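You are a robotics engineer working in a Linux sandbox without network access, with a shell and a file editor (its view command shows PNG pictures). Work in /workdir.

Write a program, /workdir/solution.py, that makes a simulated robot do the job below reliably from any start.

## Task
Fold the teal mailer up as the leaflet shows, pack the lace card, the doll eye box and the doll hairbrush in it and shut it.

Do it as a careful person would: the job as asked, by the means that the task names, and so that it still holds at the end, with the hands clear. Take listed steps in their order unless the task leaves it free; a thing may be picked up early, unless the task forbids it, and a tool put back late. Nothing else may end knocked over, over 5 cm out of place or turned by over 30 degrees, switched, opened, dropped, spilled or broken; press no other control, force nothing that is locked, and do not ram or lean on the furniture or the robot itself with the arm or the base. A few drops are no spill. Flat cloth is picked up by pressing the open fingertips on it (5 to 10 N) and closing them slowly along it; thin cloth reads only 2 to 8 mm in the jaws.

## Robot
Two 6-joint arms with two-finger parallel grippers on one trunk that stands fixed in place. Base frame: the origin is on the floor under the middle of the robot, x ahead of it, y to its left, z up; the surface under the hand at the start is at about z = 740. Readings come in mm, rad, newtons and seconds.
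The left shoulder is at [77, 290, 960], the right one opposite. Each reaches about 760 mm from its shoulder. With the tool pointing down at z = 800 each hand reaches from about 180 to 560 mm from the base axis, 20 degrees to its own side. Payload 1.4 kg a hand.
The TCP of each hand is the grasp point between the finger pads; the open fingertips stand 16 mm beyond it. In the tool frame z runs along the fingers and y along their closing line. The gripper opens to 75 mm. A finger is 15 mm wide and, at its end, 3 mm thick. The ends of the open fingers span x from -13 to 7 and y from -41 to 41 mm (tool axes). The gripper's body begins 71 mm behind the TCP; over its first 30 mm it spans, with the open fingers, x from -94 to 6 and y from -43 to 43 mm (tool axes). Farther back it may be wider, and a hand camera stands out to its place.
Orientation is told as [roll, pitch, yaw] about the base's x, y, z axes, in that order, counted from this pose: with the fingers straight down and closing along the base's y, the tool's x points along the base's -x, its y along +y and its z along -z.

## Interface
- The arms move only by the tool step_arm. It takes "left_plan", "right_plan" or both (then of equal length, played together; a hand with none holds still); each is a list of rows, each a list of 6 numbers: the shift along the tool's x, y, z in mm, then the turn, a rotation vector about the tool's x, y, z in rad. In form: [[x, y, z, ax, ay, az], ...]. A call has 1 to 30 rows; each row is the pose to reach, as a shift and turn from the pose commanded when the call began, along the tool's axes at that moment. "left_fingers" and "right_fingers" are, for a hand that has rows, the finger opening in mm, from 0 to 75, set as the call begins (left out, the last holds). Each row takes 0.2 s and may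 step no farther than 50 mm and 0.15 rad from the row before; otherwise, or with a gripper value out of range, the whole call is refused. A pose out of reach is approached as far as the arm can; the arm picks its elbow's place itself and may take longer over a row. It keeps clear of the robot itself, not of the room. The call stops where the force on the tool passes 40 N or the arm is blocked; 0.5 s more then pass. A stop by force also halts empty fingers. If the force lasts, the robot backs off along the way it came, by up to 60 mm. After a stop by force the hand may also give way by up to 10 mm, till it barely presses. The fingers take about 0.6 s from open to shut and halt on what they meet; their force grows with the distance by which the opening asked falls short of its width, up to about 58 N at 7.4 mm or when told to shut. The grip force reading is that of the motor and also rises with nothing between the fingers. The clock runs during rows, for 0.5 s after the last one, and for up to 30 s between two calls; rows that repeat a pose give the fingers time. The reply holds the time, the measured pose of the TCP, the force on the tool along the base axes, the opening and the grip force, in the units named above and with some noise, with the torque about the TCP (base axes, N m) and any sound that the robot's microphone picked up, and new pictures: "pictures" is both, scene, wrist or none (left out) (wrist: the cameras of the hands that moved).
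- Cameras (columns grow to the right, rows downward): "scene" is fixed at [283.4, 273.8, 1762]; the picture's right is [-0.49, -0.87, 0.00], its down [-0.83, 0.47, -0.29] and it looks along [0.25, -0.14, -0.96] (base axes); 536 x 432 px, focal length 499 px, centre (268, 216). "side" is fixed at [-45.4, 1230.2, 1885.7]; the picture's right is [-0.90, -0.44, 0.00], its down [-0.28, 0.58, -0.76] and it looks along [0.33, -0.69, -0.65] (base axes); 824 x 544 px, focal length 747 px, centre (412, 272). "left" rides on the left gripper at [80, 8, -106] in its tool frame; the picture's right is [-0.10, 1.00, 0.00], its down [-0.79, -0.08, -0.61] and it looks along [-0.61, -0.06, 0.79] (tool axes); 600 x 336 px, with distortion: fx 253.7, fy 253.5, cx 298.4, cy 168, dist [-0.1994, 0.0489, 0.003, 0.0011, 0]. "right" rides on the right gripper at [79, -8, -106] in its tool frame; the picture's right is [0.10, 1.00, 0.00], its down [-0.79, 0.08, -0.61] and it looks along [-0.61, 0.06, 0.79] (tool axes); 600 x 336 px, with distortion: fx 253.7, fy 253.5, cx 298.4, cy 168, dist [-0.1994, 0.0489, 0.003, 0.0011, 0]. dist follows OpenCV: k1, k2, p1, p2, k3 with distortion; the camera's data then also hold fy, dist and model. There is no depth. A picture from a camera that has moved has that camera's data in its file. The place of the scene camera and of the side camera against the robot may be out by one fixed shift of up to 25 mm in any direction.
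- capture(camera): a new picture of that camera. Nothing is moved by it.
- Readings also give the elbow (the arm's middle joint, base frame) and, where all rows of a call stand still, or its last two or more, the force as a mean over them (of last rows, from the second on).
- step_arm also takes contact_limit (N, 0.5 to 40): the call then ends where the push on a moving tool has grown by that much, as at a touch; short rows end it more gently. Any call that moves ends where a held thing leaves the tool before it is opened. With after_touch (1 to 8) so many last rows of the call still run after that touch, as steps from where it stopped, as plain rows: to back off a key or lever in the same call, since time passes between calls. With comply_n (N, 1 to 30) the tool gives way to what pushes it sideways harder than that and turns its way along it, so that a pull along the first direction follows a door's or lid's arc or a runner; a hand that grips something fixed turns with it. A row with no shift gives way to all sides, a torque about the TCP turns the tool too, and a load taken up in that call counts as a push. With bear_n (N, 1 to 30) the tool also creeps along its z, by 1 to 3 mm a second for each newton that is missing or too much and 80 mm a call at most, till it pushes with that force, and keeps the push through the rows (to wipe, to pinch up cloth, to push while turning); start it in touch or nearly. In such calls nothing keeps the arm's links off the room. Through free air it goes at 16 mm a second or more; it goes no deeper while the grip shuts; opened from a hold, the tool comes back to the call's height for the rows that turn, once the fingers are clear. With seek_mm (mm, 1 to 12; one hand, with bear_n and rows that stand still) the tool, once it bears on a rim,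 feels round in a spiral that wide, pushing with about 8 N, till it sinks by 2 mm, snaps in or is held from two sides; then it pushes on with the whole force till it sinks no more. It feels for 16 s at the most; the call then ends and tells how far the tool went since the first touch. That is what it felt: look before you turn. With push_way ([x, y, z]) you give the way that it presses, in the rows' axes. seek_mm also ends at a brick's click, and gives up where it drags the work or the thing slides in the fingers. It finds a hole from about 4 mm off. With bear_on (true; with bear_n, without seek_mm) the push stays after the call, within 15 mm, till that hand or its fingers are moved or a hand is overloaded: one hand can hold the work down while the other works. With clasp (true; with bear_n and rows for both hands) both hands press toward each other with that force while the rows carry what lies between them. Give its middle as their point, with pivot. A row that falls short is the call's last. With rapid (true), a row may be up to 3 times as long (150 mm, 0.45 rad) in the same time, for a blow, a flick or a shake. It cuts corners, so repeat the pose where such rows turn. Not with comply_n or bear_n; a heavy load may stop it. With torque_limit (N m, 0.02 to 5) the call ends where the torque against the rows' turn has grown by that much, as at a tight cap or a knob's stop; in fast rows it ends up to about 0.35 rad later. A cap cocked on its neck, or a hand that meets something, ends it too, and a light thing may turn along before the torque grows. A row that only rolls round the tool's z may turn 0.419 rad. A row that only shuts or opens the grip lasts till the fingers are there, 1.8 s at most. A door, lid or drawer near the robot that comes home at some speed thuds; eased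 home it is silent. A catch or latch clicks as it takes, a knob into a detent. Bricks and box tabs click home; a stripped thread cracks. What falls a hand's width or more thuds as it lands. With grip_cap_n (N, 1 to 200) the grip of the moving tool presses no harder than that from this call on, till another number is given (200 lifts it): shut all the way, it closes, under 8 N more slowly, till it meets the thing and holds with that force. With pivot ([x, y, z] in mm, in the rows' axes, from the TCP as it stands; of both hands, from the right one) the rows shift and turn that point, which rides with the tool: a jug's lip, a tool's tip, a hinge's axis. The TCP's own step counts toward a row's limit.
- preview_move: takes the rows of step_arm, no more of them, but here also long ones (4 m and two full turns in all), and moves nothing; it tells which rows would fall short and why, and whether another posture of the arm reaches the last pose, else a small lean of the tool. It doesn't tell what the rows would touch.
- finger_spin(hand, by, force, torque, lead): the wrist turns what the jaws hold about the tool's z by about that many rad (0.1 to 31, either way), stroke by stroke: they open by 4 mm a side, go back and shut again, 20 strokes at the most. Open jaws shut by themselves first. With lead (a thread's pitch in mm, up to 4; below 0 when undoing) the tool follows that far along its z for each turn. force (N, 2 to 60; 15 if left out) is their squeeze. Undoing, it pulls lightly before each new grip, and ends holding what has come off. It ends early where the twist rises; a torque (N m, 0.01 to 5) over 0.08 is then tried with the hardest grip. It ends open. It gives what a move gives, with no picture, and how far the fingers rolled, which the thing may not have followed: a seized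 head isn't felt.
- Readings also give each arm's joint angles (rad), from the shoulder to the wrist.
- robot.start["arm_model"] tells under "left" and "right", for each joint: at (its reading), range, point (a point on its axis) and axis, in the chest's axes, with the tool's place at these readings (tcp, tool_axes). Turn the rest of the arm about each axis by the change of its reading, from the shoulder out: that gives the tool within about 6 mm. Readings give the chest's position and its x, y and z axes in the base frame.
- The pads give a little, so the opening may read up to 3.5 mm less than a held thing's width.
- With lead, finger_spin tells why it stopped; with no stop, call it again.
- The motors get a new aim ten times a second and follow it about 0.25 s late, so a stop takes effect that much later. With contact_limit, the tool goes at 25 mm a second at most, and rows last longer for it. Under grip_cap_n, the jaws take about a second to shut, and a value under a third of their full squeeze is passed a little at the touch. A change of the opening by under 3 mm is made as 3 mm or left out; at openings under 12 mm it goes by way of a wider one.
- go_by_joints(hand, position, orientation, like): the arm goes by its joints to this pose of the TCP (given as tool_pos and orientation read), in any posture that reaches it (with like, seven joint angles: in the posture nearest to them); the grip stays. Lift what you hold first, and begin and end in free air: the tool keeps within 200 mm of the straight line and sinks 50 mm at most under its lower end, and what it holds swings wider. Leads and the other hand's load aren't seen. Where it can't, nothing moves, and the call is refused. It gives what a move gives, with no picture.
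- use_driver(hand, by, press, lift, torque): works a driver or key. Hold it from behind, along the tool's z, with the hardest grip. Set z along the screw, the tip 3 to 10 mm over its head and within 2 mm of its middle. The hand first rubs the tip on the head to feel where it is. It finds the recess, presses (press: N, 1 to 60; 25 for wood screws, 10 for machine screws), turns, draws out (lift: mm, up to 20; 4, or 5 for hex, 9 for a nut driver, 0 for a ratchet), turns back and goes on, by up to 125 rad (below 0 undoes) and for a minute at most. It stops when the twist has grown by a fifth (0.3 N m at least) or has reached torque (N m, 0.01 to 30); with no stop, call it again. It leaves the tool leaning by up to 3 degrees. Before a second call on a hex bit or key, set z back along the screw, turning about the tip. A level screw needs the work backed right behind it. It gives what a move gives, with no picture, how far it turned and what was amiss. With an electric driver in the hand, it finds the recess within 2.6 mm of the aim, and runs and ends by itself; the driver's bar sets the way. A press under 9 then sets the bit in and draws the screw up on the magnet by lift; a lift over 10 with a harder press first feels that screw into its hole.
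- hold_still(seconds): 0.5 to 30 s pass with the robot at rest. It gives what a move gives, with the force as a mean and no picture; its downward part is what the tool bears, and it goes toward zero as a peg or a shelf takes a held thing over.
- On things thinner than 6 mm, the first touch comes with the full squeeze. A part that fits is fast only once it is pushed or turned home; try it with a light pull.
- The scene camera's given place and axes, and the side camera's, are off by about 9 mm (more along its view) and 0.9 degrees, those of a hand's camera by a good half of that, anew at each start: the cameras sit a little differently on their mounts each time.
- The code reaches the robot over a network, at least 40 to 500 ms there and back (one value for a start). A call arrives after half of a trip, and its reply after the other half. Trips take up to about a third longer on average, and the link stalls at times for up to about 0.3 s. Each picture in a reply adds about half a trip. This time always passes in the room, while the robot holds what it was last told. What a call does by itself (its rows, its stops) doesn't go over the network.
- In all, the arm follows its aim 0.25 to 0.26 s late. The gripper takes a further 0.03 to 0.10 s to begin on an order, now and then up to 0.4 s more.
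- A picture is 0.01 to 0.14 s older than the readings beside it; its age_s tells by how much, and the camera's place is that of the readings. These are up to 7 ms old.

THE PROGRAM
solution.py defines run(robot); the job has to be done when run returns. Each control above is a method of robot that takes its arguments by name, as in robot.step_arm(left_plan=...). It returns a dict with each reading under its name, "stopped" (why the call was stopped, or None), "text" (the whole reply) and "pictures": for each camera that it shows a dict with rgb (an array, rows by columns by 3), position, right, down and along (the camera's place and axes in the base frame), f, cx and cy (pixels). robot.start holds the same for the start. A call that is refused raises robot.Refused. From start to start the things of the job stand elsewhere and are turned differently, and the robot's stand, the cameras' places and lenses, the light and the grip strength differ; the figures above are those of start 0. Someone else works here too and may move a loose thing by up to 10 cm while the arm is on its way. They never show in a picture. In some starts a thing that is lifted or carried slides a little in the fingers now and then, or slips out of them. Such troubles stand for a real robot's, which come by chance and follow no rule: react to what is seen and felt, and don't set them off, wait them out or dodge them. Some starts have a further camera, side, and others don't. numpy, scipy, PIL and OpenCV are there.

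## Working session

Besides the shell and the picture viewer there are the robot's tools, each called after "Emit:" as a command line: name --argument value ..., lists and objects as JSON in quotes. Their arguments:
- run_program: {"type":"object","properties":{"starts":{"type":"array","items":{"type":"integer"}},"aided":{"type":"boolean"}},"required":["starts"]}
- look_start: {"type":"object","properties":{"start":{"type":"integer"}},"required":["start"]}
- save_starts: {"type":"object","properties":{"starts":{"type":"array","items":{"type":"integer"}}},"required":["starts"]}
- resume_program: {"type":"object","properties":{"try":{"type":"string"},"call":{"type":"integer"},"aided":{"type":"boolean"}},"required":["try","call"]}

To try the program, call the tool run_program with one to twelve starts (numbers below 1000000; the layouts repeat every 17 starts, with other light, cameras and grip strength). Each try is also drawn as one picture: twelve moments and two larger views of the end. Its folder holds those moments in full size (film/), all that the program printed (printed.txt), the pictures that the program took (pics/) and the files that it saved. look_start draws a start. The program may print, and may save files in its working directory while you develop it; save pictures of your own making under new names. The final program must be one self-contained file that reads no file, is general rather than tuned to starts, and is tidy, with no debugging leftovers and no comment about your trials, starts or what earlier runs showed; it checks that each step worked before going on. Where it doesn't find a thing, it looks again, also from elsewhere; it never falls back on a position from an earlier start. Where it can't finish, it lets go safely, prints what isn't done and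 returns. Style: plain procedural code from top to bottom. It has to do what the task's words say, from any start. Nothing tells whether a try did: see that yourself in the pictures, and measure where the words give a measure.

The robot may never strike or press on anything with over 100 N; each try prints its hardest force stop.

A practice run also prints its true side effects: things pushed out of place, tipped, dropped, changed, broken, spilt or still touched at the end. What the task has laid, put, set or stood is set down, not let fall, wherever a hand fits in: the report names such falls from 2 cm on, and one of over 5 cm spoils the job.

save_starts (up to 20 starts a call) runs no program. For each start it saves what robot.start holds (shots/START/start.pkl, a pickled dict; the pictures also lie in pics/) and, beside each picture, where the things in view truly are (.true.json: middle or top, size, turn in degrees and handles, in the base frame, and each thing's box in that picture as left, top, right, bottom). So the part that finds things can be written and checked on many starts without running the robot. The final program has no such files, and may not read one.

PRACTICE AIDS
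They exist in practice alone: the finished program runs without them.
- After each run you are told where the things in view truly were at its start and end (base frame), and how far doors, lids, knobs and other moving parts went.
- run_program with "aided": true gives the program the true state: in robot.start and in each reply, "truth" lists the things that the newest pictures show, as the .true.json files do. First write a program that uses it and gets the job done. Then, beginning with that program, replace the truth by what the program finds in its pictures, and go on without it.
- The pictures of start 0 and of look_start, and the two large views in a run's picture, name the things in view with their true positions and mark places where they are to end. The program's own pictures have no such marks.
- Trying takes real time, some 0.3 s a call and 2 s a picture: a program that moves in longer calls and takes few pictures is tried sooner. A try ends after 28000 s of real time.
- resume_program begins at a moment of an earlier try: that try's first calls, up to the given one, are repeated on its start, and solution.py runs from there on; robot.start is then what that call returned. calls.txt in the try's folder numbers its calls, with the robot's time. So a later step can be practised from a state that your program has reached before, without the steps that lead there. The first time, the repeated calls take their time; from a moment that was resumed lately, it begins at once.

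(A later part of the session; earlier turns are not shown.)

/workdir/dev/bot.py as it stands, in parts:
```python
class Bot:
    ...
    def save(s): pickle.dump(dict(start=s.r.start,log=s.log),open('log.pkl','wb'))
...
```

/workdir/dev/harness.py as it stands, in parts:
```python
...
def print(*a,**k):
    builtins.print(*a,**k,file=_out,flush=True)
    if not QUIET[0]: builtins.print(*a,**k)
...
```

```bash
cd /workdir && cat src/f_hand.py src/b_arm.py; cat dev/harness.py
```

```text
# ---------------------------------------------------------------- keeping clear

def make_hand_balls():
    """Balls that fill the hand (tool frame): middle, radius and the sign with which each follows the opening."""
    balls = []
    for z, back, thick in ((14, -7.5, 3.3), (6, -10, 4), (-4, -17, 5), (-15, -27, 7), (-28, -39, 11), (-44, -55, 19), (-62, -90, 20)):
        for x in np.linspace(back + thick / 2, 8 - thick / 2, 2 + int((8 - back) / max(thick, 9))):
            balls += [(x, s * thick / 2, z, thick / 2, s) for s in (-1, 1)]
    balls += [(x, y, -86, 16, 0) for x in np.linspace(-80, -8, 4) for y in np.linspace(-31, 31, 4)]
    balls += [(-44, 0, z, 32, 0) for z in (-115, -140, -166)] + [(-82, 0, -112, 16, 0)]
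    balls += [(x, 0, z, 8, 0) for x, z in ((0, -120), (20, -119), (40, -118), (60, -117))] + [(88, 0, -113, 22, 0)]
    return vec(balls)


HAND_BALLS = make_hand_balls()
THING_BALL = 10.0
PLATFORM = (vec(-300, -430, 815), vec(150, 430, 892), 0)


def make_panel_sides():
    """For each panel, the lines (normal, distance) around it."""
    sides = np.zeros((len(PANELS), 8, 3))
    for number, panel in enumerate(PANELS.values()):
        hull = cv2.convexHull(panel.outline.astype(np.float32))[:, 0].astype(float)
        normals = unit(np.roll(hull, -1, 0) - hull)[:, ::-1] * (1, -1)
        sides[number] = np.c_[normals, (normals * hull).sum(1)][np.arange(8) % len(hull)]
    return sides


PANEL_SIDES = make_panel_sides()


def arm_balls(hand, q, opening):
    """The middles and radii of balls that fill a hand and its arm at these motor angles."""
    arm = S.arms[hand]
    M, axes, points = forward(arm, link_angles(arm.errors, q, 0, weight_torques(arm, q)))
    middles = apply(M, np.vstack([HAND_BALLS[:, :3] + np.outer(HAND_BALLS[:, 4], (0, opening / 2, 0)), arm.load]))
    along = unit(points[3] - points[2])
    over = np.cross(along, axes[2])
    bend = points[2] + 60 * (0.97 * over + 0.24 * along) * np.sign(np.dot(over, points[2] - points[1]) + 1e-9)
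    links = [(points[4] + 25 * SIDES[hand] * axes[4], 38), (points[3], 38), ((points[3] + points[4]) / 2, 36), (points[2], 50)]
    links += [(bend + t * (points[3] - bend), 36) for t in np.linspace(0, 0.8, 5)]
    links += [(points[1] + t * (points[2] - points[1]), 45) for t in (0.3, 0.55, 0.8)]
    middles = np.vstack([middles, [p for p, _ in links]])
    return apply(base_pose(arm, arm.errors, S.stand), middles), np.r_[HAND_BALLS[:, 3], [THING_BALL] * len(arm.load), [r for _, r in links]]


def panel_gaps(poses, middles, radii):
    """The gap between each panel and each ball."""
    local = np.einsum("pji,pnj->pni", poses[:, :3, :3], middles - poses[:, None, :3, 3])
    beside = (np.einsum("pki,pni->pnk", PANEL_SIDES[..., :2], local[..., :2]) - PANEL_SIDES[:, None, :, 2]).max(2)
    return np.hypot(np.maximum(beside, 0), np.maximum(abs(local[..., 2] - CARD / 2) - CARD / 2, 0)) - radii


def box_gaps(box, middles, radii):
    """The gap between each ball and a box (low corner, high corner, thickness of a rounded skin)."""
    return np.linalg.norm(middles - np.clip(middles, box[0], box[1]), axis=1) - box[2] - radii


def guarded_balls(hand, aim):
    """Balls along an arm's commanded pose, as large as the robot keeps clear of its other arm."""
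    M, _, points = forward(S.arms[hand], aim)
    middles = np.vstack([np.linspace(points[2], points[3], 7), np.linspace(points[3], points[4], 3)[1:],
                         np.linspace(points[5], apply(M, [-44, 0, -70]), 3)])
    return middles, np.r_[[66] * 7, [48] * 5]


def balls_gap(a, b):
    return (cdist(a[0], b[0]) - a[1][:, None] - b[1]).min()


def other(hand):
    return HANDS[1 - HANDS.index(hand)]


def thing_balls(name, place):
    """The middles of balls that fill a thing where it lies."""
    half = vec(SIZES[name]) / 2 - THING_BALL + 1
    return apply(on_table(*place), [(u, v, 8) for u in np.linspace(-half[0], half[0], 5) for v in (-half[1], half[1])])


def things_gap(middles, radii, but=None):
    gaps = [(cdist(thing_balls(name, place), middles) - radii).min() for name, place in S.things.items() if name != but]
    return min(gaps, default=np.inf) - THING_BALL


def surroundings(hand, target=None):
    """A function that tells how much room a hand and its arm have at given motor angles and opening.

    With a thing as their target, the fingers may touch that and the table.
    """
    poses, mate = vec(list(panel_poses(S.mailer).values())), S.arms[other(hand)]
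    mate_balls, mate_guard = arm_balls(other(hand), mate.q, mate.opening), guarded_balls(other(hand), mate.aim)
    first = (HAND_BALLS[:, 2] > -35).sum() if target else 0

    def room(q, opening):
        middles, radii = arm_balls(hand, q, opening)
        gaps = [(middles[:, 2] - TABLE - radii)[first:].min(), panel_gaps(poses, middles, radii).min(), things_gap(middles, radii, target),
                balls_gap((middles, radii), mate_balls) - 10, balls_gap(guarded_balls(hand, q), mate_guard) + 10,
                box_gaps(PLATFORM, middles[:-3], radii[:-3]).min() - 21]
        return min(gaps + [box_gaps(box, middles, radii).min() for box in S.obstacles])
    return room


def joint_line(a, b):
    count = int(np.ceil(max(abs(b - a) / vec(0.07, 0.07, 0.08, 0.12, 0.12, 0.14)))) + 1
    return list(np.linspace(a, b, count + 1)[1:])


def posture(hand, pose):
    """The motor angles for a true pose, or None where it is out of reach."""
    arm = S.arms[hand]
    wrist = apply(pose, [-44, 0, -166]) - arm.points[0]
    if np.hypot(*wrist[:2]) > 610:
        return None
    heading = arm.axes[0, 2] * np.arctan2(wrist[1], wrist[0])
    for seed in (arm.q, *[vec(heading, 0.5, 1.6, 0.6, 1.57, roll) for roll in (0, 1.5, -1.5)]):
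        q, miss = motor_angles(hand, pose, seed)
        if miss < 1:
            return q
    return None


def find_way(hand, ends, opening, margin):
    """Motor angles on a way between two ends (motor angles, pose) that keeps a margin from everything, or None."""
    room, random, stops = surroundings(hand), np.random.default_rng(S.caution), [q for q, _ in ends]
    slack = [(q, room(q, opening)) for q in stops]

    def link(a, b):
        clear = all(room(q, opening) > min([margin] + [gap - 2 + margin * abs(q - e).max() for e, gap in slack]) for q in joint_line(a, b))
        return clear * (1e-3 + np.linalg.norm(b - a))

    links = vec([[0, link(*stops)], [0, 0]])
    for attempt in range(70):
        lengths, previous = dijkstra(links, directed=False, indices=0, return_predecessors=True)
        if np.isfinite(lengths[1]):
            aims, at = [], 1
            while at:
                aims, at = joint_line(stops[previous[at]], stops[at]) + aims, previous[at]
            return aims
        q, pose = ends[attempt % 2]
        stop = motor_angles(hand, raised(pose, random.normal(0, 40, 3) + (UP - pose[:3, 2]) * random.uniform(0, 120)), q)[0]
        if attempt % 5 == 4:
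            stop = stop + (motor_angles(hand, PARKED[hand], stops[0])[0] - stop) * random.uniform(0.3, 1, 6)
        stop = np.clip(stop, *(S.arms[hand].usable + (0.15, -0.15)).T)
        if room(stop, opening) > margin:
            links = np.pad(links, (0, 1))
            for i in {0, 1, *np.argsort([np.linalg.norm(s - stop) for s in stops])[:6].tolist()}:
                links[i, -1] = link(stops[i], stop)
            stops.append(stop)
    return None


def travel(hand, pose, fingers=None):
    """Takes a hand through free air to a true pose, by a detour where the direct way is too tight.

    The other hand makes way if it is idle. Fingers open or close only half way there, so that they catch nothing they have just left.
    """
    arm, end = S.arms[hand], posture(hand, pose)
    if end is None:
        raise out_of_reach(hand, pose)
    mate = other(hand)
    guard = guarded_balls(mate, S.arms[mate].aim)
    in_way = min(balls_gap(guarded_balls(hand, q), guard) for q in np.linspace(arm.q, end, 6)[1:]) < 35 + S.caution
    if in_way and fingertip(mate)[2] > TABLE + 200 and not len(S.arms[mate].load) and pose is not PARKED[hand]:
        travel(mate, PARKED[mate])
    for margin in sorted({22 + S.caution, 22, 15, 9}, reverse=True):
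        aims = find_way(hand, [(arm.q, true_pose(hand)), (end, pose)], max(fingers or 0, arm.opening), margin)
        if aims:
            aims += [end + np.sign(end - ([arm.q] + aims)[-2]) * (FRICTION + arm.errors[12:18])] * 2
            arm.goal, arm.push, arm.extra = pose, np.zeros(3), np.zeros(3)
            if fingers is not None and abs(fingers - arm.opening) > 10 and fingertip(hand)[2] < TABLE + 200:
                send({hand: aims[:len(aims) // 2]})
                aims = aims[len(aims) // 2:]
            return send({hand: aims}, {hand: fingers})
    raise Trouble(f"the {hand} hand finds no free way to {pose[:3, 3].round()}")


# ---------------------------------------------------------------- placing the fingertips

def attitude(pointing, camera_side):
    """The tool's axes for fingers that point one way, with the hand's camera (tool x) toward another."""
    z = unit(pointing)
    x = unit(camera_side - z * np.dot(camera_side, z))
    return vec([x, np.cross(z, x), z]).T


def leaning(way, degrees):
    """Pointing down, and by so many degrees along a level way."""
    return unit(way) * np.sin(np.radians(degrees)) - UP * np.cos(np.radians(degrees))


def tip_at(R, point, tip=TIP):
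    return frame(R, vec(point) - R @ tip)
# ---------------------------------------------------------------- the arms' model

JOINTS, ELBOW = [0, 1, 3, 4, 5, 6], 2
CHEST = vec(0, 0, 960)
TIP = vec(-0.7, 0, 16)
STIFFNESS = vec(80, 80, 80, 10, 10, 10)
FRICTION = vec(4, 14.5, 11, 9, 7, 8) / 1000
# With the command much farther ahead of the tool than this, the robot takes the arm for blocked.
MOST_LEAD = 92.0
# What is estimated for an arm, as (expected, spread): joint offsets, flex under weight (rad per N m),
# backlash, the place of its base and the place of its camera on the mount.
ARM_GUESS = np.r_[np.zeros(6), vec(0, 0.75, 2.5, 9, 9, 0) / 1000, vec(3, 1.2, 1, 0.8, 1.6, 0.7) / 1000, np.zeros(12)]
ARM_SPREAD = np.r_[vec(8, 12, 12, 40, 30, 45) / 1000, vec(0.01, 0.5, 1, 3, 5, 0.01) / 1000, np.full(6, 0.001),
                   [12, 4, 2.5, 0.002, 0.002, 0.002], [4, 4, 8, 0.007, 0.007, 0.007]]


def read_pose(reply, hand):
    return frame(Rotation.from_euler("xyz", reply[hand + "_orientation"]).as_matrix() @ DOWN, reply[hand + "_tool_pos"])


def camera_pose(picture):
    return frame(squared_up(vec([picture["right"], picture["down"], picture["along"]]).T), picture["position"])


def make_arm(start, hand):
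    model = start["arm_model"][hand]
    arm = SimpleNamespace(
        at=vec(model["at"])[JOINTS], limits=vec(model["range"])[JOINTS], axes=unit(vec(model["axis"])[JOINTS]),
        points=vec(model["point"])[JOINTS] + CHEST, home=frame(squared_up(vec(model["tool_axes"]).T), model["tcp"] + CHEST),
        mount=inverse(read_pose(start, hand)) @ camera_pose(start["pictures"][hand]),
        errors=ARM_GUESS.copy(), commanded=read_pose(start, hand), opening=start[hand + "_grip_width"])
    arm.usable = arm.limits.copy()
    arm.usable[ELBOW, 0] = np.radians(21)
    arm.q, arm.aim, arm.way, arm.push = arm.at.copy(), arm.at.copy(), np.zeros(6), np.zeros(3)
    arm.extra, arm.contact, arm.load, arm.lost = np.zeros(3), TIP, np.zeros((0, 3)), True
    return arm


def forward(arm, q):
    """The TCP's pose as the motors read it, with each joint's axis and a point on it."""
    M, axes, points = np.eye(4), np.zeros((6, 3)), np.zeros((6, 3))
    for i in range(6):
        axes[i], points[i] = M[:3, :3] @ arm.axes[i], M[:3, :3] @ arm.points[i] + M[:3, 3]
        R = turn(arm.axes[i] * (q[i] - arm.at[i]))
        M = M @ frame(R, arm.points[i] - R @ arm.points[i])
    return M @ arm.home, axes, points


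def solve_joints(arm, goal, q):
    """Joint angles near q for a pose as the motors read it, and how far they miss it."""
    weights, q = vec(1, 1, 1, 200, 200, 200), np.array(q)
    for _ in range(60):
        M, axes, points = forward(arm, q)
        miss = np.r_[goal[:3, 3] - M[:3, 3], rotvec_of(goal[:3, :3] @ M[:3, :3].T)] * weights
        if np.linalg.norm(miss) < 0.02:
            break
        Jm = np.vstack([np.cross(axes, M[:3, 3] - points).T, axes.T]) * weights[:, None]
        step = np.linalg.solve(Jm.T @ Jm + 20 * np.eye(6), Jm.T @ miss)
        q = np.clip(q + step * min(1, 0.4 / (abs(step).max() + 1e-12)), *arm.limits.T)
    return q, np.linalg.norm(miss)


def weight_torques(arm, q):
    M, axes, points = forward(arm, q)
    links = [(1.47, 2, points[1:3].mean(0)), (0.98, 3, points[2:4].mean(0)), (0.47, 4, points[3:5].mean(0)),
             (0.4, 5, points[5]), (0.7, 6, apply(M, [-44, 0, -90]))]
    lever = np.stack([axes[:, 1], -axes[:, 0], np.zeros(6)], 1)
    torques = np.zeros(6)
    for mass, n, middle in links:
        torques[:n] += 9.81e-3 * mass * ((middle - points[:n]) * lever[:n]).sum(1)
    return torques


def base_pose(arm, errors, stand):
    foot = frame(np.eye(3), arm.points[0])
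    chest = frame(np.eye(3), CHEST)
    return chest @ nudge(stand) @ inverse(chest) @ foot @ nudge(errors[18:24]) @ inverse(foot)


def link_angles(errors, q, way, torques):
    return q + errors[:6] + errors[6:12] * torques - errors[12:18] * way


def true_pose(hand):
    """Where the TCP really is, by the last readings."""
    arm = S.arms[hand]
    q = link_angles(arm.errors, arm.q, arm.way, weight_torques(arm, arm.q))
    return base_pose(arm, arm.errors, S.stand) @ forward(arm, q)[0]


def true_mount(arm):
    return arm.mount @ nudge(arm.errors[24:30])


def motor_angles(hand, goal, near):
    """The motor angles, backlash aside, that bring the TCP to a true pose, and how far they miss it."""
    arm = S.arms[hand]
    seed = np.clip(near, *arm.usable.T) + arm.errors[:6]
    q, miss = solve_joints(arm, inverse(base_pose(arm, arm.errors, S.stand)) @ goal, seed)
    q = q - arm.errors[:6] - arm.errors[6:12] * weight_torques(arm, q)
    return q, miss + 200 * np.abs(q - np.clip(q, *arm.usable.T)).sum()


# ---------------------------------------------------------------- moving

def call(name, **arguments):
    """Runs a control of the robot and keeps its readings."""
    try:
        reply = getattr(S.robot, name)(**arguments)
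    except S.robot.Refused as refusal:
        raise Trouble(f"{name} was refused: {refusal}") from None
    if "left_tool_pos" in reply:
        S.reply = reply
        S.clicks += reply["text"].count("click")
        for hand, arm in S.arms.items():
            arm.q = solve_joints(arm, read_pose(reply, hand), vec(reply[hand + "_joint angles"])[JOINTS])[0]
            arm.way = np.clip((arm.aim - arm.q) / (0.5 * FRICTION), -1, 1)
    return reply


def part_way(A, B, share):
    return frame(turn(share * rotvec_of(B[:3, :3] @ A[:3, :3].T)) @ A[:3, :3], A[:3, 3] + share * (B[:3, 3] - A[:3, 3]))


def between(A, B, step, angle=0.1):
    """Even poses from A (left out) to B."""
    twist = twist_of(inverse(A) @ B)
< truncated lines 322-341 >
...legs = {hand: (rows[hand][-1] if i else (S.arms[hand].commanded, None), a[min(i, len(a) - 1)]) for hand, a in aims.items()}
        legs = {hand: (last[0], forward(S.arms[hand], aim)[0], aim) for hand, (last, aim) in legs.items()}
        n = max(len(between(A, B, 48, 0.145)) for A, B, _ in legs.values())
        for hand, (A, B, aim) in legs.items():
            rows[hand] += [(part_way(A, B, k / n), aim) for k in range(1, n + 1)]
    for first in range(0, len(next(iter(rows.values()))), 30):
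        arguments = dict(options)
        for hand in aims:
            arm, part = S.arms[hand], rows[hand][first:first + 30]
            arguments[hand + "_plan"] = [twist_of(inverse(arm.commanded) @ pose).tolist() for pose, _ in part]
            arm.commanded, arm.aim = part[-1][0], solve_joints(arm, *part[-1])[0]
            if fingers and fingers.get(hand) is not None:
                arguments[hand + "_fingers"] = arm.opening = float(fingers[hand])
        reply = call("step_arm", **arguments)
        if reply["stopped"]:
            done = first + int((re.findall(r"row (\d+)", reply["stopped"]) or [1])[0]) - 1
            rest = {hand: [aim for _, aim in rows[hand][done:]] for hand in aims}
            rest.update({hand: list(np.linspace(arm.q, arm.aim, 5)[1:]) for hand, arm in S.arms.items() if hand not in aims})
            lose_command(*HANDS)
            if "left the tool" in reply["stopped"] and not any(len(arm.load) for arm in S.arms.values()):
                return send(rest, fingers, jolts, **options)
            if "force on the tool" in reply["stopped"] and jolts:
                rest.update({hand: [aim + (S.arms[hand].q - aim) / 4 for aim in rest[hand]] for hand in aims})
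                return send(rest, fingers, jolts - 1, **options)
            raise Trouble(reply["stopped"])
        for hand in aims:
            if f"{hand} hand out of reach" in reply["text"]:
                lose_command(hand)
                S.caution += 8
                raise Trouble(f"the {hand} arm was held back")
    return reply


def out_of_reach(hand, pose):
    """The trouble of a pose out of reach; for the next try the mailer is to lie a little nearer or farther."""
    away = (pose[:3, 3] - S.arms[hand].points[0]) * (1, 1, 0)
    S.aside = np.clip(S.aside + 7 * unit(away) * np.sign(360 - np.linalg.norm(away)), -15, 15)
    return Trouble(f"the {hand} hand cannot reach {pose[:3, 3].round()}")


def aims_along(hand, path, pushes):
    """Motor aims that lead the TCP through true poses in spite of friction and backlash, exerting these forces."""
    arm = S.arms[hand]
    lash = arm.errors[12:18]
    before, way, aims = arm.q - lash * arm.way, arm.way.copy(), []
    for pose, force in zip(path, pushes):
        q, miss = motor_angles(hand, pose, before)
        if miss > 3:
            raise out_of_reach(hand, pose)
        way = np.clip(way + (q - before) / 0.0012, -1, 1)
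        M, axes, points = forward(arm, q)
        levers = np.cross(axes, apply(M, arm.contact) - points)
        lead = levers @ force / 1000 / STIFFNESS
        lead *= MOST_LEAD / max(MOST_LEAD, np.linalg.norm(lead @ levers))
        aims.append(np.clip(q + way * (FRICTION + lash) + lead, *arm.usable.T))
        before = q
    arm.goal, arm.push = path[-1], pushes[-1]
    return aims


def rows_to(hand, poses, step, push):
    """Poses and forces, row by row, of straight lines through poses; push (N) is one force for all or one for each."""
    arm, path, pushes = S.arms[hand], [], []
    last, last_force = arm.goal, arm.push
    for pose, force in zip(poses, np.broadcast_to(np.zeros(3) if push is None else push, (len(poses), 3))):
        leg = between(last, pose, step, min(0.13, 0.03 + step / 200))
        leg += [pose] * (int(np.linalg.norm(force - last_force) / 2) - len(leg))
        path += leg
        pushes += list(np.linspace(last_force, force, len(leg) + 1)[1:])
        last, last_force = pose, force
    return path, pushes


def follow(hand, poses, step=20, fingers=None, push=None, rest=1, **options):
    """Moves in straight lines through true poses, step mm to a row."""
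    path, pushes = rows_to(hand, poses, step, push)
    return send({hand: aims_along(hand, path + path[-1:] * rest, pushes + pushes[-1:] * rest)}, {hand: fingers}, **options)


def settle(hand, within=0.8):
    """Works off what is left between the hand and its goal in free air."""
    arm = S.arms[hand]
    for _ in range(4):
        if np.linalg.norm(true_pose(hand)[:3, 3] - arm.goal[:3, 3]) < within:
            break
        short = motor_angles(hand, arm.goal, arm.q)[0] - (arm.q - arm.errors[12:18] * arm.way)
        pushing = np.sign(short) * (arm.aim - arm.q) > 0.5 * FRICTION
        aim = np.where(pushing, arm.aim + short, arm.q + short + 0.85 * np.sign(short) * FRICTION)
        send({hand: [np.where(abs(short) > 0.001, aim, arm.aim)] * 2})


def jump(hand, pose):
    """Goes to a true pose by the joints, which also makes the commanded pose known."""
    arm = S.arms[hand]
    arm.aim = motor_angles(hand, pose, arm.q)[0]
    target = forward(arm, arm.aim)[0]
    angles = Rotation.from_matrix(target[:3, :3] @ DOWN).as_euler("xyz")
    call("go_by_joints", hand=hand, position=target[:3, 3].tolist(), orientation=angles.tolist(), like=np.insert(arm.aim, 2, 0).tolist())
    arm.commanded, arm.goal, arm.lost = target, pose, False


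def fingertip(hand):
    return apply(true_pose(hand), TIP)


def guide(hand, poses, axes, pushes, most, step=8, fingers=None, slack=24):
    """Leads the fingertips through poses against a load, pushing harder where they trail, by slack mm at most.

    The pushes expected and the most that is added to them (N) are given along each pose's own axes.
    """
    arm, count = S.arms[hand], len(poses)
    for pose, R, push in zip(poses, np.broadcast_to(axes, (count, 3, 3)), np.broadcast_to(pushes, (count, 3))):
        follow(hand, [pose], step=step, fingers=fingers, push=R @ (push + arm.extra), rest=0)
        lag = apply(pose, TIP) - fingertip(hand)
        if np.linalg.norm(lag) > slack:
            raise Trouble(f"the {hand} fingers are held up")
        M, joints, points = forward(arm, arm.q)
        levers = np.cross(joints, apply(M, TIP) - points)
        give = levers.T @ (levers / STIFFNESS[:, None]) / 1000
        more = 0.7 * np.linalg.solve(give + 1.5 * np.eye(3), lag)
        arm.extra = np.clip(arm.extra + R.T @ more, -vec(most), most)
# ---- development harness (not part of the final program)
import pickle, os, time, json, copy, traceback
np.set_printoptions(precision=1, suppress=True, linewidth=200)
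import builtins; QUIET=[True]; _out=open('out.txt','w')
def print(*a,**k):
    builtins.print(*a,**k,file=_out,flush=True)
    if not QUIET[0]: builtins.print(*a,**k)
LOG=[]; NCALL=[0]; TRUTH={}; VIEWS=[]; DEBUG=set(); STOP=[None]
I=lambda x:' '.join(f'{v:.0f}' for v in x)
def tname(k): return k.replace(' wall top',' top').replace(' wall','').replace('lid wing','wing').replace('tuck flap','tuck')
short=lambda k:''.join(w[0].upper() for w in k.split()[:-1])+k.split()[-1]
_call=call
def call(name,**a):
    r=_call(name,**a); NCALL[0]+=1
    for t in r.get('truth',[]): TRUTH[tname(t['name'].replace('teal mailer ',''))]=dict(t,n=NCALL[0])
    if r.get('stopped') and 'left the tool' not in r['stopped']: print('STOPPED',NCALL[0],r['stopped'])
    for l in r['text'].split('\n'):
        if 'out of reach' in l: print('  REACH',NCALL[0],l[:6],l[55:160])
        if any(w in l.lower() for w in('sound','click','thud','heard')): print('  SOUND',NCALL[0],l)
    LOG.append(dict(n=NCALL[0],name=name,r={k:v for k,v in r.items() if k!='pictures'},true={h:true_pose(h) for h in HANDS},q={h:S.arms[h].q.copy() for h in HANDS},aim={h:S.arms[h].aim.copy() for h in HANDS},goal={h:getattr(S.arms[h],'goal',None) for h in HANDS}))
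    return r
_take=take_view
def take_view(name):
    v=_take(name); v.n=NCALL[0]; v.truth={k:t for k,t in TRUTH.items() if t['n']==NCALL[0]}
    w=copy.copy(v); del w.teal,w.bright,w.tint,w.free; w.mailer=copy.deepcopy(S.mailer); w.hands={h:true_pose(h) for h in HANDS}; w.qs={h:S.arms[h].q.copy() for h in HANDS}; w.openings={h:S.reply[h+'_grip_width'] for h in HANDS}; VIEWS.append(w); return v
def checkpoint():
    call('hold_still',seconds=0.5)
    pickle.dump({k:v for k,v in vars(S).items() if k!='robot'},open(f'ck_{NCALL[0]}.pkl','wb')); return NCALL[0]
def restore(robot):
    import glob
    for f in sorted(glob.glob('/workdir/runs/*/ck_[0-9]*.pkl'),reverse=True):
        if os.path.basename(f)!='ck_%d.pkl'%RESUME[1] or os.path.basename(os.path.dirname(f))!=RESUME[0]: continue
        vars(S).update(pickle.load(open(f,'rb'))); S.robot=robot; NCALL[0]=RESUME[1]
        for a in S.arms.values(): a.lost=getattr(a,'lost',True)
        S.dropped=getattr(S,'dropped',set()); S.caution=getattr(S,'caution',0); S.working=getattr(S,'working','right'); S.aside=getattr(S,'aside',np.zeros(3))
        if abs(robot.start['time_s']-S.reply['time_s'])>.3: print('TIME MISMATCH',robot.start['time_s'],S.reply['time_s'])
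        return
    raise SystemExit('no checkpoint')
def dump(): pickle.dump(dict(log=LOG,views=VIEWS,S={k:v for k,v in vars(S).items() if k!='robot'}),open('log.pkl','wb'))
def note(label,cams=('scene',),only=None):
    n0=NCALL[0]; [take_view(c) for c in cams]
    m=TRUTH.get('teal mailer',{}); A={k:t['now'] for k,t in TRUTH.items() if 'now' in t and t['n']>n0 and k in FOLDS}
    print(f"  {label} [{NCALL[0]}] {I(m.get('centre',[]))} y{m.get('yaw',0)+90:.0f} t{m.get('tilt')}",' '.join(f"{short(k)}={a:.0f}" for k,a in sorted(A.items()) if abs(a)>1.5 and (not only or any(o in k for o in only))))
def here(h): return apply(inverse(on_table(*S.mailer.place)),fingertip(h))
def rep(h,s,c=('side',),only=None): note(f'{s} push {I(S.arms[h].push)}|tip {I(here(h))}|lag {I(apply(S.arms[h].goal,TIP)-fingertip(h))}|w{S.reply[h+"_grip_width"]:.0f}',c,only)
SHARE=[]; _read=read_mailer
def read_mailer(*a,**k): r=_read(*a,**k); SHARE.append(r); return r
_look=look; LAST={}; LAGS={}
def look(changed=(),hands=HANDS):
    n0=NCALL[0]; SHARE.clear(); who=traceback.extract_stack(limit=2)[0].name
    try: views=_look(changed,hands)
    finally:
        m=TRUTH.get('teal mailer'); A=S.mailer.angles; p=S.mailer.place
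        T={k:t['now'] for k,t in TRUTH.items() if 'now' in t and t['n']>n0 and k in FOLDS}
        off=f" off {I(p[:2]-m['centre'][:2])} {np.degrees(p[2])-90-m['yaw']:.0f}"+(f" TILT{m['tilt']}" if m.get('tilt') else '') if m and m['n']>n0 else ''
        show=[k for k in FOLDS if k in changed or abs(A[k]-T.get(k,A[k]))>5 or abs(A[k]-LAST.get(k,0))>6]; LAST.update(A)
        print(f"{who[:9]} t{S.reply['time_s']:.0f} ({I(p[:2])} {np.degrees(p[2]):.0f}){off} s"+','.join('%.0f'%(100*s) for s in SHARE),' '.join(f"{short(k)}={A[k]:.0f}"+(f"/{T[k]:.0f}" if k in T else '') for k in show),*[f'{k[:6]}~{v:.0f}' for k,v in LAGS.items()],end=' '); LAGS.clear()
    print('ck',checkpoint() if len(hands)==2 else '-')
    if STOP[0] and STOP[0](): raise SystemExit
    return views
_sure=make_sure
def make_sure(hand):
    view=take_view(hand); f,e=rim_counts([view],[view.camera],S.mailer,PANELS,6)
    if f.sum()<.75*e.sum(): print('  sure',NCALL[0],f.sum(),e.sum())
    if f.sum()<0.45*e.sum()-10: raise Trouble("the mailer is not where it was")
_locate=locate_thing; FITS=[]
def locate_thing(view,name,middle,reach):
    f,p=_locate(view,name,middle,reach); t=TRUTH.get(name); FITS.append(f"{name[-4:]}:{view.name[0]}{100*f:.0f}"+(f"({I(p[:2]-t['centre'][:2])} {wrap(np.degrees(p[2])-t['yaw'],360 if 'brush' in name else 180):.0f})" if t else '')); return f,p
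def flush(label):
    print(' ',label,*FITS); FITS.clear()
_find=find_things
def find_things(*a,**k):
    try: _find(*a,**k)
    finally: flush('find')
_pick=pick_up
def pick_up(name,grasp,doubt):
    try: _pick(name,grasp,doubt)
    finally: flush(f"pick[{NCALL[0]}] c{grasp.cost:.1f} p{grasp.pitch} t{grasp.turn} w{S.reply['right_grip_width']:.0f}")
_back=back_off
def back_off(trouble):
    print('  at',NCALL[0],[f.name for f in traceback.extract_tb(trouble.__traceback__)][1:],end=' '); _back(trouble)
_ready=get_ready
def get_ready():
    _ready(); print('ready',len(S.sightings),'station',I(S.station),'ck',checkpoint())
_run=run; RESUME=None
def run(robot):
    t=time.time()
    try:
        if RESUME: restore(robot); main()
        else: _run(robot)
    except SystemExit: pass
    except Trouble as e: print('TROUBLE',e)
    except Exception: print(traceback.format_exc()); builtins.print('CRASH')
    finally: dump(); QUIET[0]=False; print('real',round(time.time()-t),'cpu',round(time.process_time()),'sim',S.reply['time_s'])
def main(): do_job()
_guide=guide; WATCH=dict(every=0,cams=('scene',),only=None,n=0)
def guide(hand,poses,axes,pushes,most,step=8,fingers=None,slack=24):
    c=len(poses)
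    for pose,R,push in zip(poses,np.broadcast_to(axes,(c,3,3)),np.broadcast_to(pushes,(c,3))):
        try: _guide(hand,[pose],R,push,most,step,fingers,slack); WATCH['n']+=1
        finally: who=[f.name for f in traceback.extract_stack() if f.name not in('sweep','guide','lead_side')][-1]; LAGS[who]=max(LAGS.get(who,0),np.linalg.norm(apply(pose,TIP)-fingertip(hand)))
        if WATCH['every'] and (WATCH['n']-1)%WATCH['every']==0: rep(hand,hand[0],WATCH['cams'],WATCH['only'])
def end_of(side,label,cams=('scene','side')):
    n0=NCALL[0]
    for c in cams:
        take_view(c)
        if all(TRUTH.get(f'{side} {k}',{}).get('n',0)>n0 for k in('outer','top','inner')): break
    A={k:TRUTH[k]['now'] for k in FOLDS if k in TRUTH and TRUTH[k]['n']>n0 and 'now' in TRUTH[k]}; g=lambda k:A.get(f'{side} {k}',np.nan)
    o,t,i=np.radians([g('outer'),g('top'),g('inner')]); v=73*np.cos(o)+7*np.cos(o+t)+70.2*np.cos(o+t+i); z=73*np.sin(o)+7*np.sin(o+t)+70.2*np.sin(o+t+i)
    print(f"  {label} [{NCALL[0]}] o{g('outer'):.0f} t{g('top'):.0f} i{g('inner'):.0f} end {v+7:.1f} {z-2.8:.1f} | tip {I(here(side))} w{S.reply[side+'_grip_width']:.1f} g{S.reply[side+'_grip_force']:.0f} F{I(S.reply[side+'_contact_force'])} clicks {S.clicks}")
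_job=do_job
def do_job():
    _job(); n0=NCALL[0]
    for c in ('scene','left','right')+(('side',) if 'side' in S.robot.start.get('pictures',{}) or RESUME else ()):
        try: take_view(c)
        except Trouble: pass
    g=lambda k:(f"{TRUTH[k]['now']:.0f}"+('' if TRUTH[k]['n']>n0 else '?')) if k in TRUTH and 'now' in TRUTH[k] else '-'
    print('END',*[f'{short(k)}={g(k)}' for k in FOLDS])
_pack0=pack
def pack(name):
    if name not in S.packed: _pack0(name)
_check=check_place
def check_place(hand):
    p0=S.mailer.place.copy(); K=['front','back','right front ear','right back ear']; a0=[S.mailer.angles[k] for k in K]; _check(hand); p=S.mailer.place; m=TRUTH.get('teal mailer')
    print('  chk shift',I(p[:2]-p0[:2]),'%.1f'%np.degrees(p[2]-p0[2]),'|',I(a0),'->',I([S.mailer.angles[k] for k in K]),*(['true',I([TRUTH[k]['now'] for k in K]),'off',I(p[:2]-m['centre'][:2])] if m else []))
```

```bash
cd /workdir && ls runs/122_start1004 runs/122_start1004/film; cat runs/122_start1004/printed.txt; sed -n 600,715p runs/122_start1004/calls.txt | cut -c1-170
```

```text
runs/122_start1004:
calls.txt
film
film.png
pics
printed.txt
solution.py

runs/122_start1004/film:
00_0s.png
01_155s.png
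02_548s.png
03_842s.png
04_1232s.png
05_1490s.png
06_1591s.png
07_1662s.png
08_1717s.png
09_1746s.png
10_1801s.png
11_1822s.png
Backing off: the left side has not latched
Backing off: neither hand gets at the blank
Backing off: neither hand gets at the blank
Backing off: neither hand gets at the blank
Backing off: neither hand gets at the blank
Backing off: neither hand gets at the blank
Backing off: the mailer's right back ear would not fold
Backing off: neither hand gets at the blank
Backing off: neither hand gets at the blank
Backing off: neither hand gets at the blank
Backing off: neither hand gets at the blank
Backing off: neither hand gets at the blank
Backing off: the mailer's right back ear would not fold
Backing off: neither hand gets at the blank
Backing off: neither hand gets at the blank
Backing off: neither hand gets at the blank
Backing off: neither hand gets at the blank
Backing off: neither hand gets at the blank
Backing off: the mailer's right back ear would not fold
Backing off: neither hand gets at the blank
Backing off: neither hand gets at the blank
Backing off: neither hand gets at the blank
Backing off: neither hand gets at the blank
Backing off: neither hand gets at the blank
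Backing off: the mailer's right back ear would not fold
Backing off: the mailer's left outer would not fold
Not finished: the mailer's left outer would not fold
600 1265.7 s step_arm
601 1267.0 s step_arm
602 1268.3 s step_arm
603 1269.6 s step_arm
604 1271.0 s step_arm
605 1272.3 s step_arm
606 1273.7 s step_arm
607 1275.1 s step_arm
608 1276.4 s step_arm
609 1277.7 s step_arm
610 1279.0 s step_arm
611 1280.1 s step_arm
612 1283.5 s step_arm
613 1286.9 s step_arm
614 1289.6 s step_arm
615 1290.0 s capture
616 1290.6 s capture
617 1292.7 s step_arm
618 1294.0 s step_arm
619 1295.3 s step_arm
620 1296.6 s step_arm
621 1297.9 s step_arm
622 1299.8 s step_arm
623 1301.1 s step_arm
624 1302.2 s step_arm
625 1303.3 s step_arm
626 1304.9 s step_arm
627 1306.7 s step_arm
628 1308.3 s step_arm
629 1309.9 s step_arm
630 1311.0 s step_arm
631 1312.1 s step_arm
632 1313.7 s step_arm
633 1314.8 s step_arm
634 1316.4 s step_arm
635 1317.5 s step_arm
636 1318.6 s step_arm
637 1319.9 s step_arm
638 1321.2 s step_arm
639 1322.5 s step_arm
640 1323.8 s step_arm
641 1325.1 s step_arm
642 1326.4 s step_arm
643 1327.5 s step_arm
644 1328.6 s step_arm
645 1332.2 s step_arm
646 1334.3 s step_arm
647 1337.0 s step_arm
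648 1339.8 s step_arm
649 1343.0 s step_arm
650 1345.1 s step_arm
651 1346.8 s step_arm
652 1348.8 s step_arm
653 1351.0 s step_arm
654 1352.7 s step_arm
655 1354.4 s step_arm
656 1356.1 s step_arm
657 1358.4 s step_arm
658 1361.1 s step_arm
659 1363.8 s step_arm
660 1366.5 s step_arm
661 1368.3 s step_arm
662 1370.0 s step_arm
663 1371.7 s step_arm
664 1373.4 s step_arm
665 1375.1 s step_arm
666 1376.8 s step_arm
667 1378.5 s step_arm
668 1381.8 s step_arm
669 1384.5 s step_arm
670 1387.2 s step_arm
671 1390.0 s step_arm
672 1392.5 s step_arm
673 1394.2 s step_arm
674 1395.8 s step_arm
675 1397.6 s step_arm
676 1399.3 s step_arm
677 1401.0 s step_arm
678 1402.7 s step_arm
679 1405.2 s step_arm
680 1407.9 s step_arm
681 1409.8 s step_arm
682 1411.5 s step_arm
683 1413.2 s step_arm
684 1414.9 s step_arm
685 1416.6 s step_arm
686 1418.3 s step_arm
687 1420.0 s step_arm
688 1423.1 s step_arm
689 1425.8 s step_arm
690 1428.5 s step_arm
691 1430.9 s step_arm
692 1432.6 s step_arm
693 1434.3 s step_arm
694 1436.0 s step_arm
695 1437.7 s step_arm
696 1439.4 s step_arm
697 1441.1 s step_arm
698 1442.8 s step_arm
699 1445.1 s step_arm
700 1447.6 s step_arm
701 1449.8 s step_arm
702 1451.5 s step_arm
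703 1453.2 s step_arm
704 1455.3 s step_arm
705 1457.4 s step_arm
706 1459.1 s step_arm
707 1462.2 s step_arm
708 1463.9 s step_arm
709 1467.0 s step_arm
710 1470.4 s step_arm
711 1473.7 s step_arm
712 1475.2 s step_arm
713 1476.9 s step_arm
714 1478.3 s hold_still
715 1478.7 s capture
```

```bash
cd /workdir && cat > tmp/probe.py <<'EOF'
def run(robot):
    seen = {}
    for cam in ("scene", "left", "right", "side"):
        try:
            r = robot.capture(camera=cam)
        except robot.Refused as e:
            continue
        for t in r.get("truth", []):
            seen[t["name"]] = t
    for k, t in sorted(seen.items()):
        if "mailer" in k:
            print(k[12:], t.get("now", (t.get("centre"), t.get("yaw"), t.get("tilt"))), end="; ")
    r = robot.hold_still(seconds=0.5)
    print({k: r[k] for k in r if "tool_pos" in k or "grip_w" in k or "contact" in k})
EOF
cp tmp/probe.py solution.py
```

```text
(no output)
```

Emit:
resume_program --try "runs/122_start1004" --call 636 --aided true

```text
start 1004: the program ran to its end; ended at 1323 s after 5 calls; force stops 0; side effects: mailer right back ear is still touched; mailer left inner is still touched; mailer right front ear is still touched; mailer flap is still touched; picture: runs/124_start1004/film.png
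truly, at the start (base frame, mm): teal mailer middle [345.0, 261.0, 741.0], turned -66.0 degrees; lace card middle [525.0, -63.0, 748.0], turned 119.0 degrees; teal mailer inside top [349.0, 262.0, 743.0], turned -66.0 degrees; doll eye box middle [437.0, -121.0, 748.0], turned 162.0 degrees; doll hairbrush middle [600.0, -67.0, 748.0], turned 96.0 degrees; pinned hair strip middle [341.0, -496.0, 756.0], turned 0.0 degrees; pinned hair strip middle [397.0, -496.0, 756.0], turned 0.0 degrees; pinned hair strip middle [285.0, -496.0, 756.0], turned 0.0 degrees; pinned hair strip middle [453.0, -496.0, 756.0], turned 0.0 degrees; teal mailer back wall middle [435.0, 300.0, 741.0], turned to -0.0 degrees (shut 90.0, open 0.0); teal mailer left outer wall middle [291.0, 384.0, 741.0], turned to 0.0 degrees (shut 90.0, open 0.0); pinned hair strip middle [509.0, -496.0, 756.0], turned 0.0 degrees; teal mailer left back ear middle [384.0, 412.0, 741.0], turned to 0.0 degrees (shut 90.0, open 0.0); teal mailer front wall middle [255.0, 221.0, 741.0], turned to 0.0 degrees (shut 90.0, open 0.0); teal mailer left wall top middle [274.0, 421.0, 741.0], turned to 0.0 degrees (shut 90.0, open 0.0); teal mailer left front ear middle [207.0, 334.0, 741.0], turned to -0.0 degrees (shut 90.0, open 0.0)
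truly, at the end (base frame, mm): teal mailer middle [399.0, 116.0, 741.0], turned -88.0 degrees; lace card middle [517.0, -117.0, 748.0], turned -158.0 degrees; teal mailer inside top [403.0, 117.0, 743.0], turned -88.0 degrees; doll eye box middle [237.0, -106.0, 748.0], turned -98.0 degrees; doll hairbrush middle [503.0, -346.0, 748.0], turned -58.0 degrees; teal mailer left wall top middle [396.0, 214.0, 818.0], turned to 11.2 degrees (shut 90.0, open 0.0); teal mailer left inner wall middle [397.0, 178.0, 827.0], turned to 68.7 degrees (shut 90.0, open 0.0); teal mailer right front ear middle [357.0, 24.0, 783.0], turned to 97.4 degrees (shut 90.0, open 0.0); teal mailer right back ear middle [437.0, 17.0, 777.0], turned to 78.2 degrees (shut 90.0, open 0.0); teal mailer left outer wall middle [396.0, 215.0, 778.0], turned to 90.2 degrees (shut 90.0, open 0.0); teal mailer left front ear middle [352.0, 210.0, 783.0], turned to 90.6 degrees (shut 90.0, open 0.0); teal mailer right outer wall middle [403.0, -19.0, 742.0], turned to 0.0 degrees (shut 90.0, open 0.0); teal mailer left back ear middle [430.0, 212.0, 777.0], turned to 89.8 degrees (shut 90.0, open 0.0); teal mailer left lid wing middle [458.0, 232.0, 875.0], turned to 10.7 degrees (shut 90.0, open 0.0); teal mailer right lid wing middle [470.0, 4.0, 874.0], turned to 0.1 degrees (shut 90.0, open 0.0); teal mailer right wall top middle [404.0, -58.0, 742.0], turned to 0.1 degrees (shut 90.0, open 0.0)
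truly, parts that move: teal mailer back wall turns from 90 (shut) to 0 (open) degrees: -0 at the start, -0.1 to 143.3 on the way, 65.5 at the end; teal mailer left outer wall turns from 90 (shut) to 0 (open) degrees: 0 at the start, -3.2 to 91.8 on the way, 90.2 at the end; teal mailer left back ear turns from 90 (shut) to 0 (open) degrees: 0 at the start, -13.7 to 164.7 on the way, 89.8 at the end; teal mailer front wall turns from 90 (shut) to 0 (open) degrees: 0 at the start, 0 to 143.8 on the way, 72.1 at the end; teal mailer left wall top turns from 90 (shut) to 0 (open) degrees: 0 at the start, -0.6 to 13.1 on the way, 11.2 at the end; teal mailer left front ear turns from 90 (shut) to 0 (open) degrees: -0 at the start, -15.4 to 166.2 on the way, 90.6 at the end; teal mailer left inner wall turns from 90 (shut) to 0 (open) degrees: 0 at the start, 0 to 68.7 on the way, 68.7 at the end; teal mailer right outer wall turns from 90 (shut) to 0 (open) degrees: -0 at the start, -2.3 to 2.3 on the way, 0 at the end
 ([399.0, 116.0, 741.0], -88.0, 0); inside (None, -88.0, None); left back ear 89.8; left front ear 90.5; left inner wall 68.7; left lid wing 10.7; left outer wall 90.2; left wall top 11.2; right back ear 78.2; right front ear 97.4; right lid wing 0.1; right outer wall 0.0; right wall top 0.1; {'left_tool_pos': [382.4, 204.4, 841.9], 'left_contact_force': [-2.1, 1.0, 2.1], 'left_grip_width': 73.7, 'right_tool_pos': [396.0, 12.1, 814.9], 'right_contact_force': [-2.5, -0.9, 9.0], 'right_grip_width': 35.3}
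```

```bash
cd /workdir && cp tmp/final_v1.py solution.py; ls runs/124_start1004/pics; cat dev/show.py; python3 -c "
from PIL import Image
import glob
fs=sorted(glob.glob('runs/124_start1004/pics/*.png'))
print([(f,Image.open(f).size) for f in fs])"
```

```text
699_scene.json
699_scene.png
700_left.json
700_left.png
701_right.json
701_right.png
702_side.json
702_side.png
import sys; sys.path.insert(0,'/workdir/dev')
from util import *
if __name__=='__main__':
    # show.py run cols scale crop(x0,y0,x1,y1|-) n | lo-hi[:cam] ...
    V=load(sys.argv[1])['views']; cols=int(sys.argv[2]); sc=float(sys.argv[3]); crop=sys.argv[4]; ims=[]
    for a in sys.argv[5:]:
        r=a.split(':'); lo,hi=map(int,(r[0].split('-')*2)[:2])
        for v in V:
            if lo<=v.n<=hi and (len(r)<2 or v.name in r[1]):
                im=v.picture['rgb']
                if v.name in('left','right'): im=im[::-1,::-1]
                if crop!='-': x0,y0,x1,y1=map(int,crop.split(',')); im=im[y0:y1,x0:x1]
                im=cv2.resize(im,None,fx=sc,fy=sc,interpolation=cv2.INTER_CUBIC if sc>1 else cv2.INTER_AREA); im=(255*(im/255)**.8).astype(np.uint8)
                cv2.putText(im,f'{v.n} {v.name}',(3,14),0,.5,(255,255,0),1); ims.append(im)
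    wr('a',grid(ims,cols))
[('runs/124_start1004/pics/699_scene.png', (536, 432)), ('runs/124_start1004/pics/700_left.png', (600, 336)), ('runs/124_start1004/pics/701_right.png', (600, 336)), ('runs/124_start1004/pics/702_side.png', (824, 544))]
```

```bash
cd /workdir && python3 -c "
from PIL import Image
d='runs/124_start1004/pics/'
a=Image.open(d+'699_scene.png').crop((200,60,440,260)).resize((600,500),Image.BICUBIC)
b=Image.open(d+'702_side.png').crop((330,150,570,350)).resize((600,500),Image.BICUBIC)
c=Image.open(d+'700_left.png').rotate(180); e=Image.open(d+'701_right.png').rotate(180)
o=Image.new('RGB',(1200,836)); o.paste(a,(0,0)); o.paste(b,(600,0)); o.paste(c,(0,500)); o.paste(e,(600,500)); o.save('tmp/a.png')"
```

```text
(no output)
```

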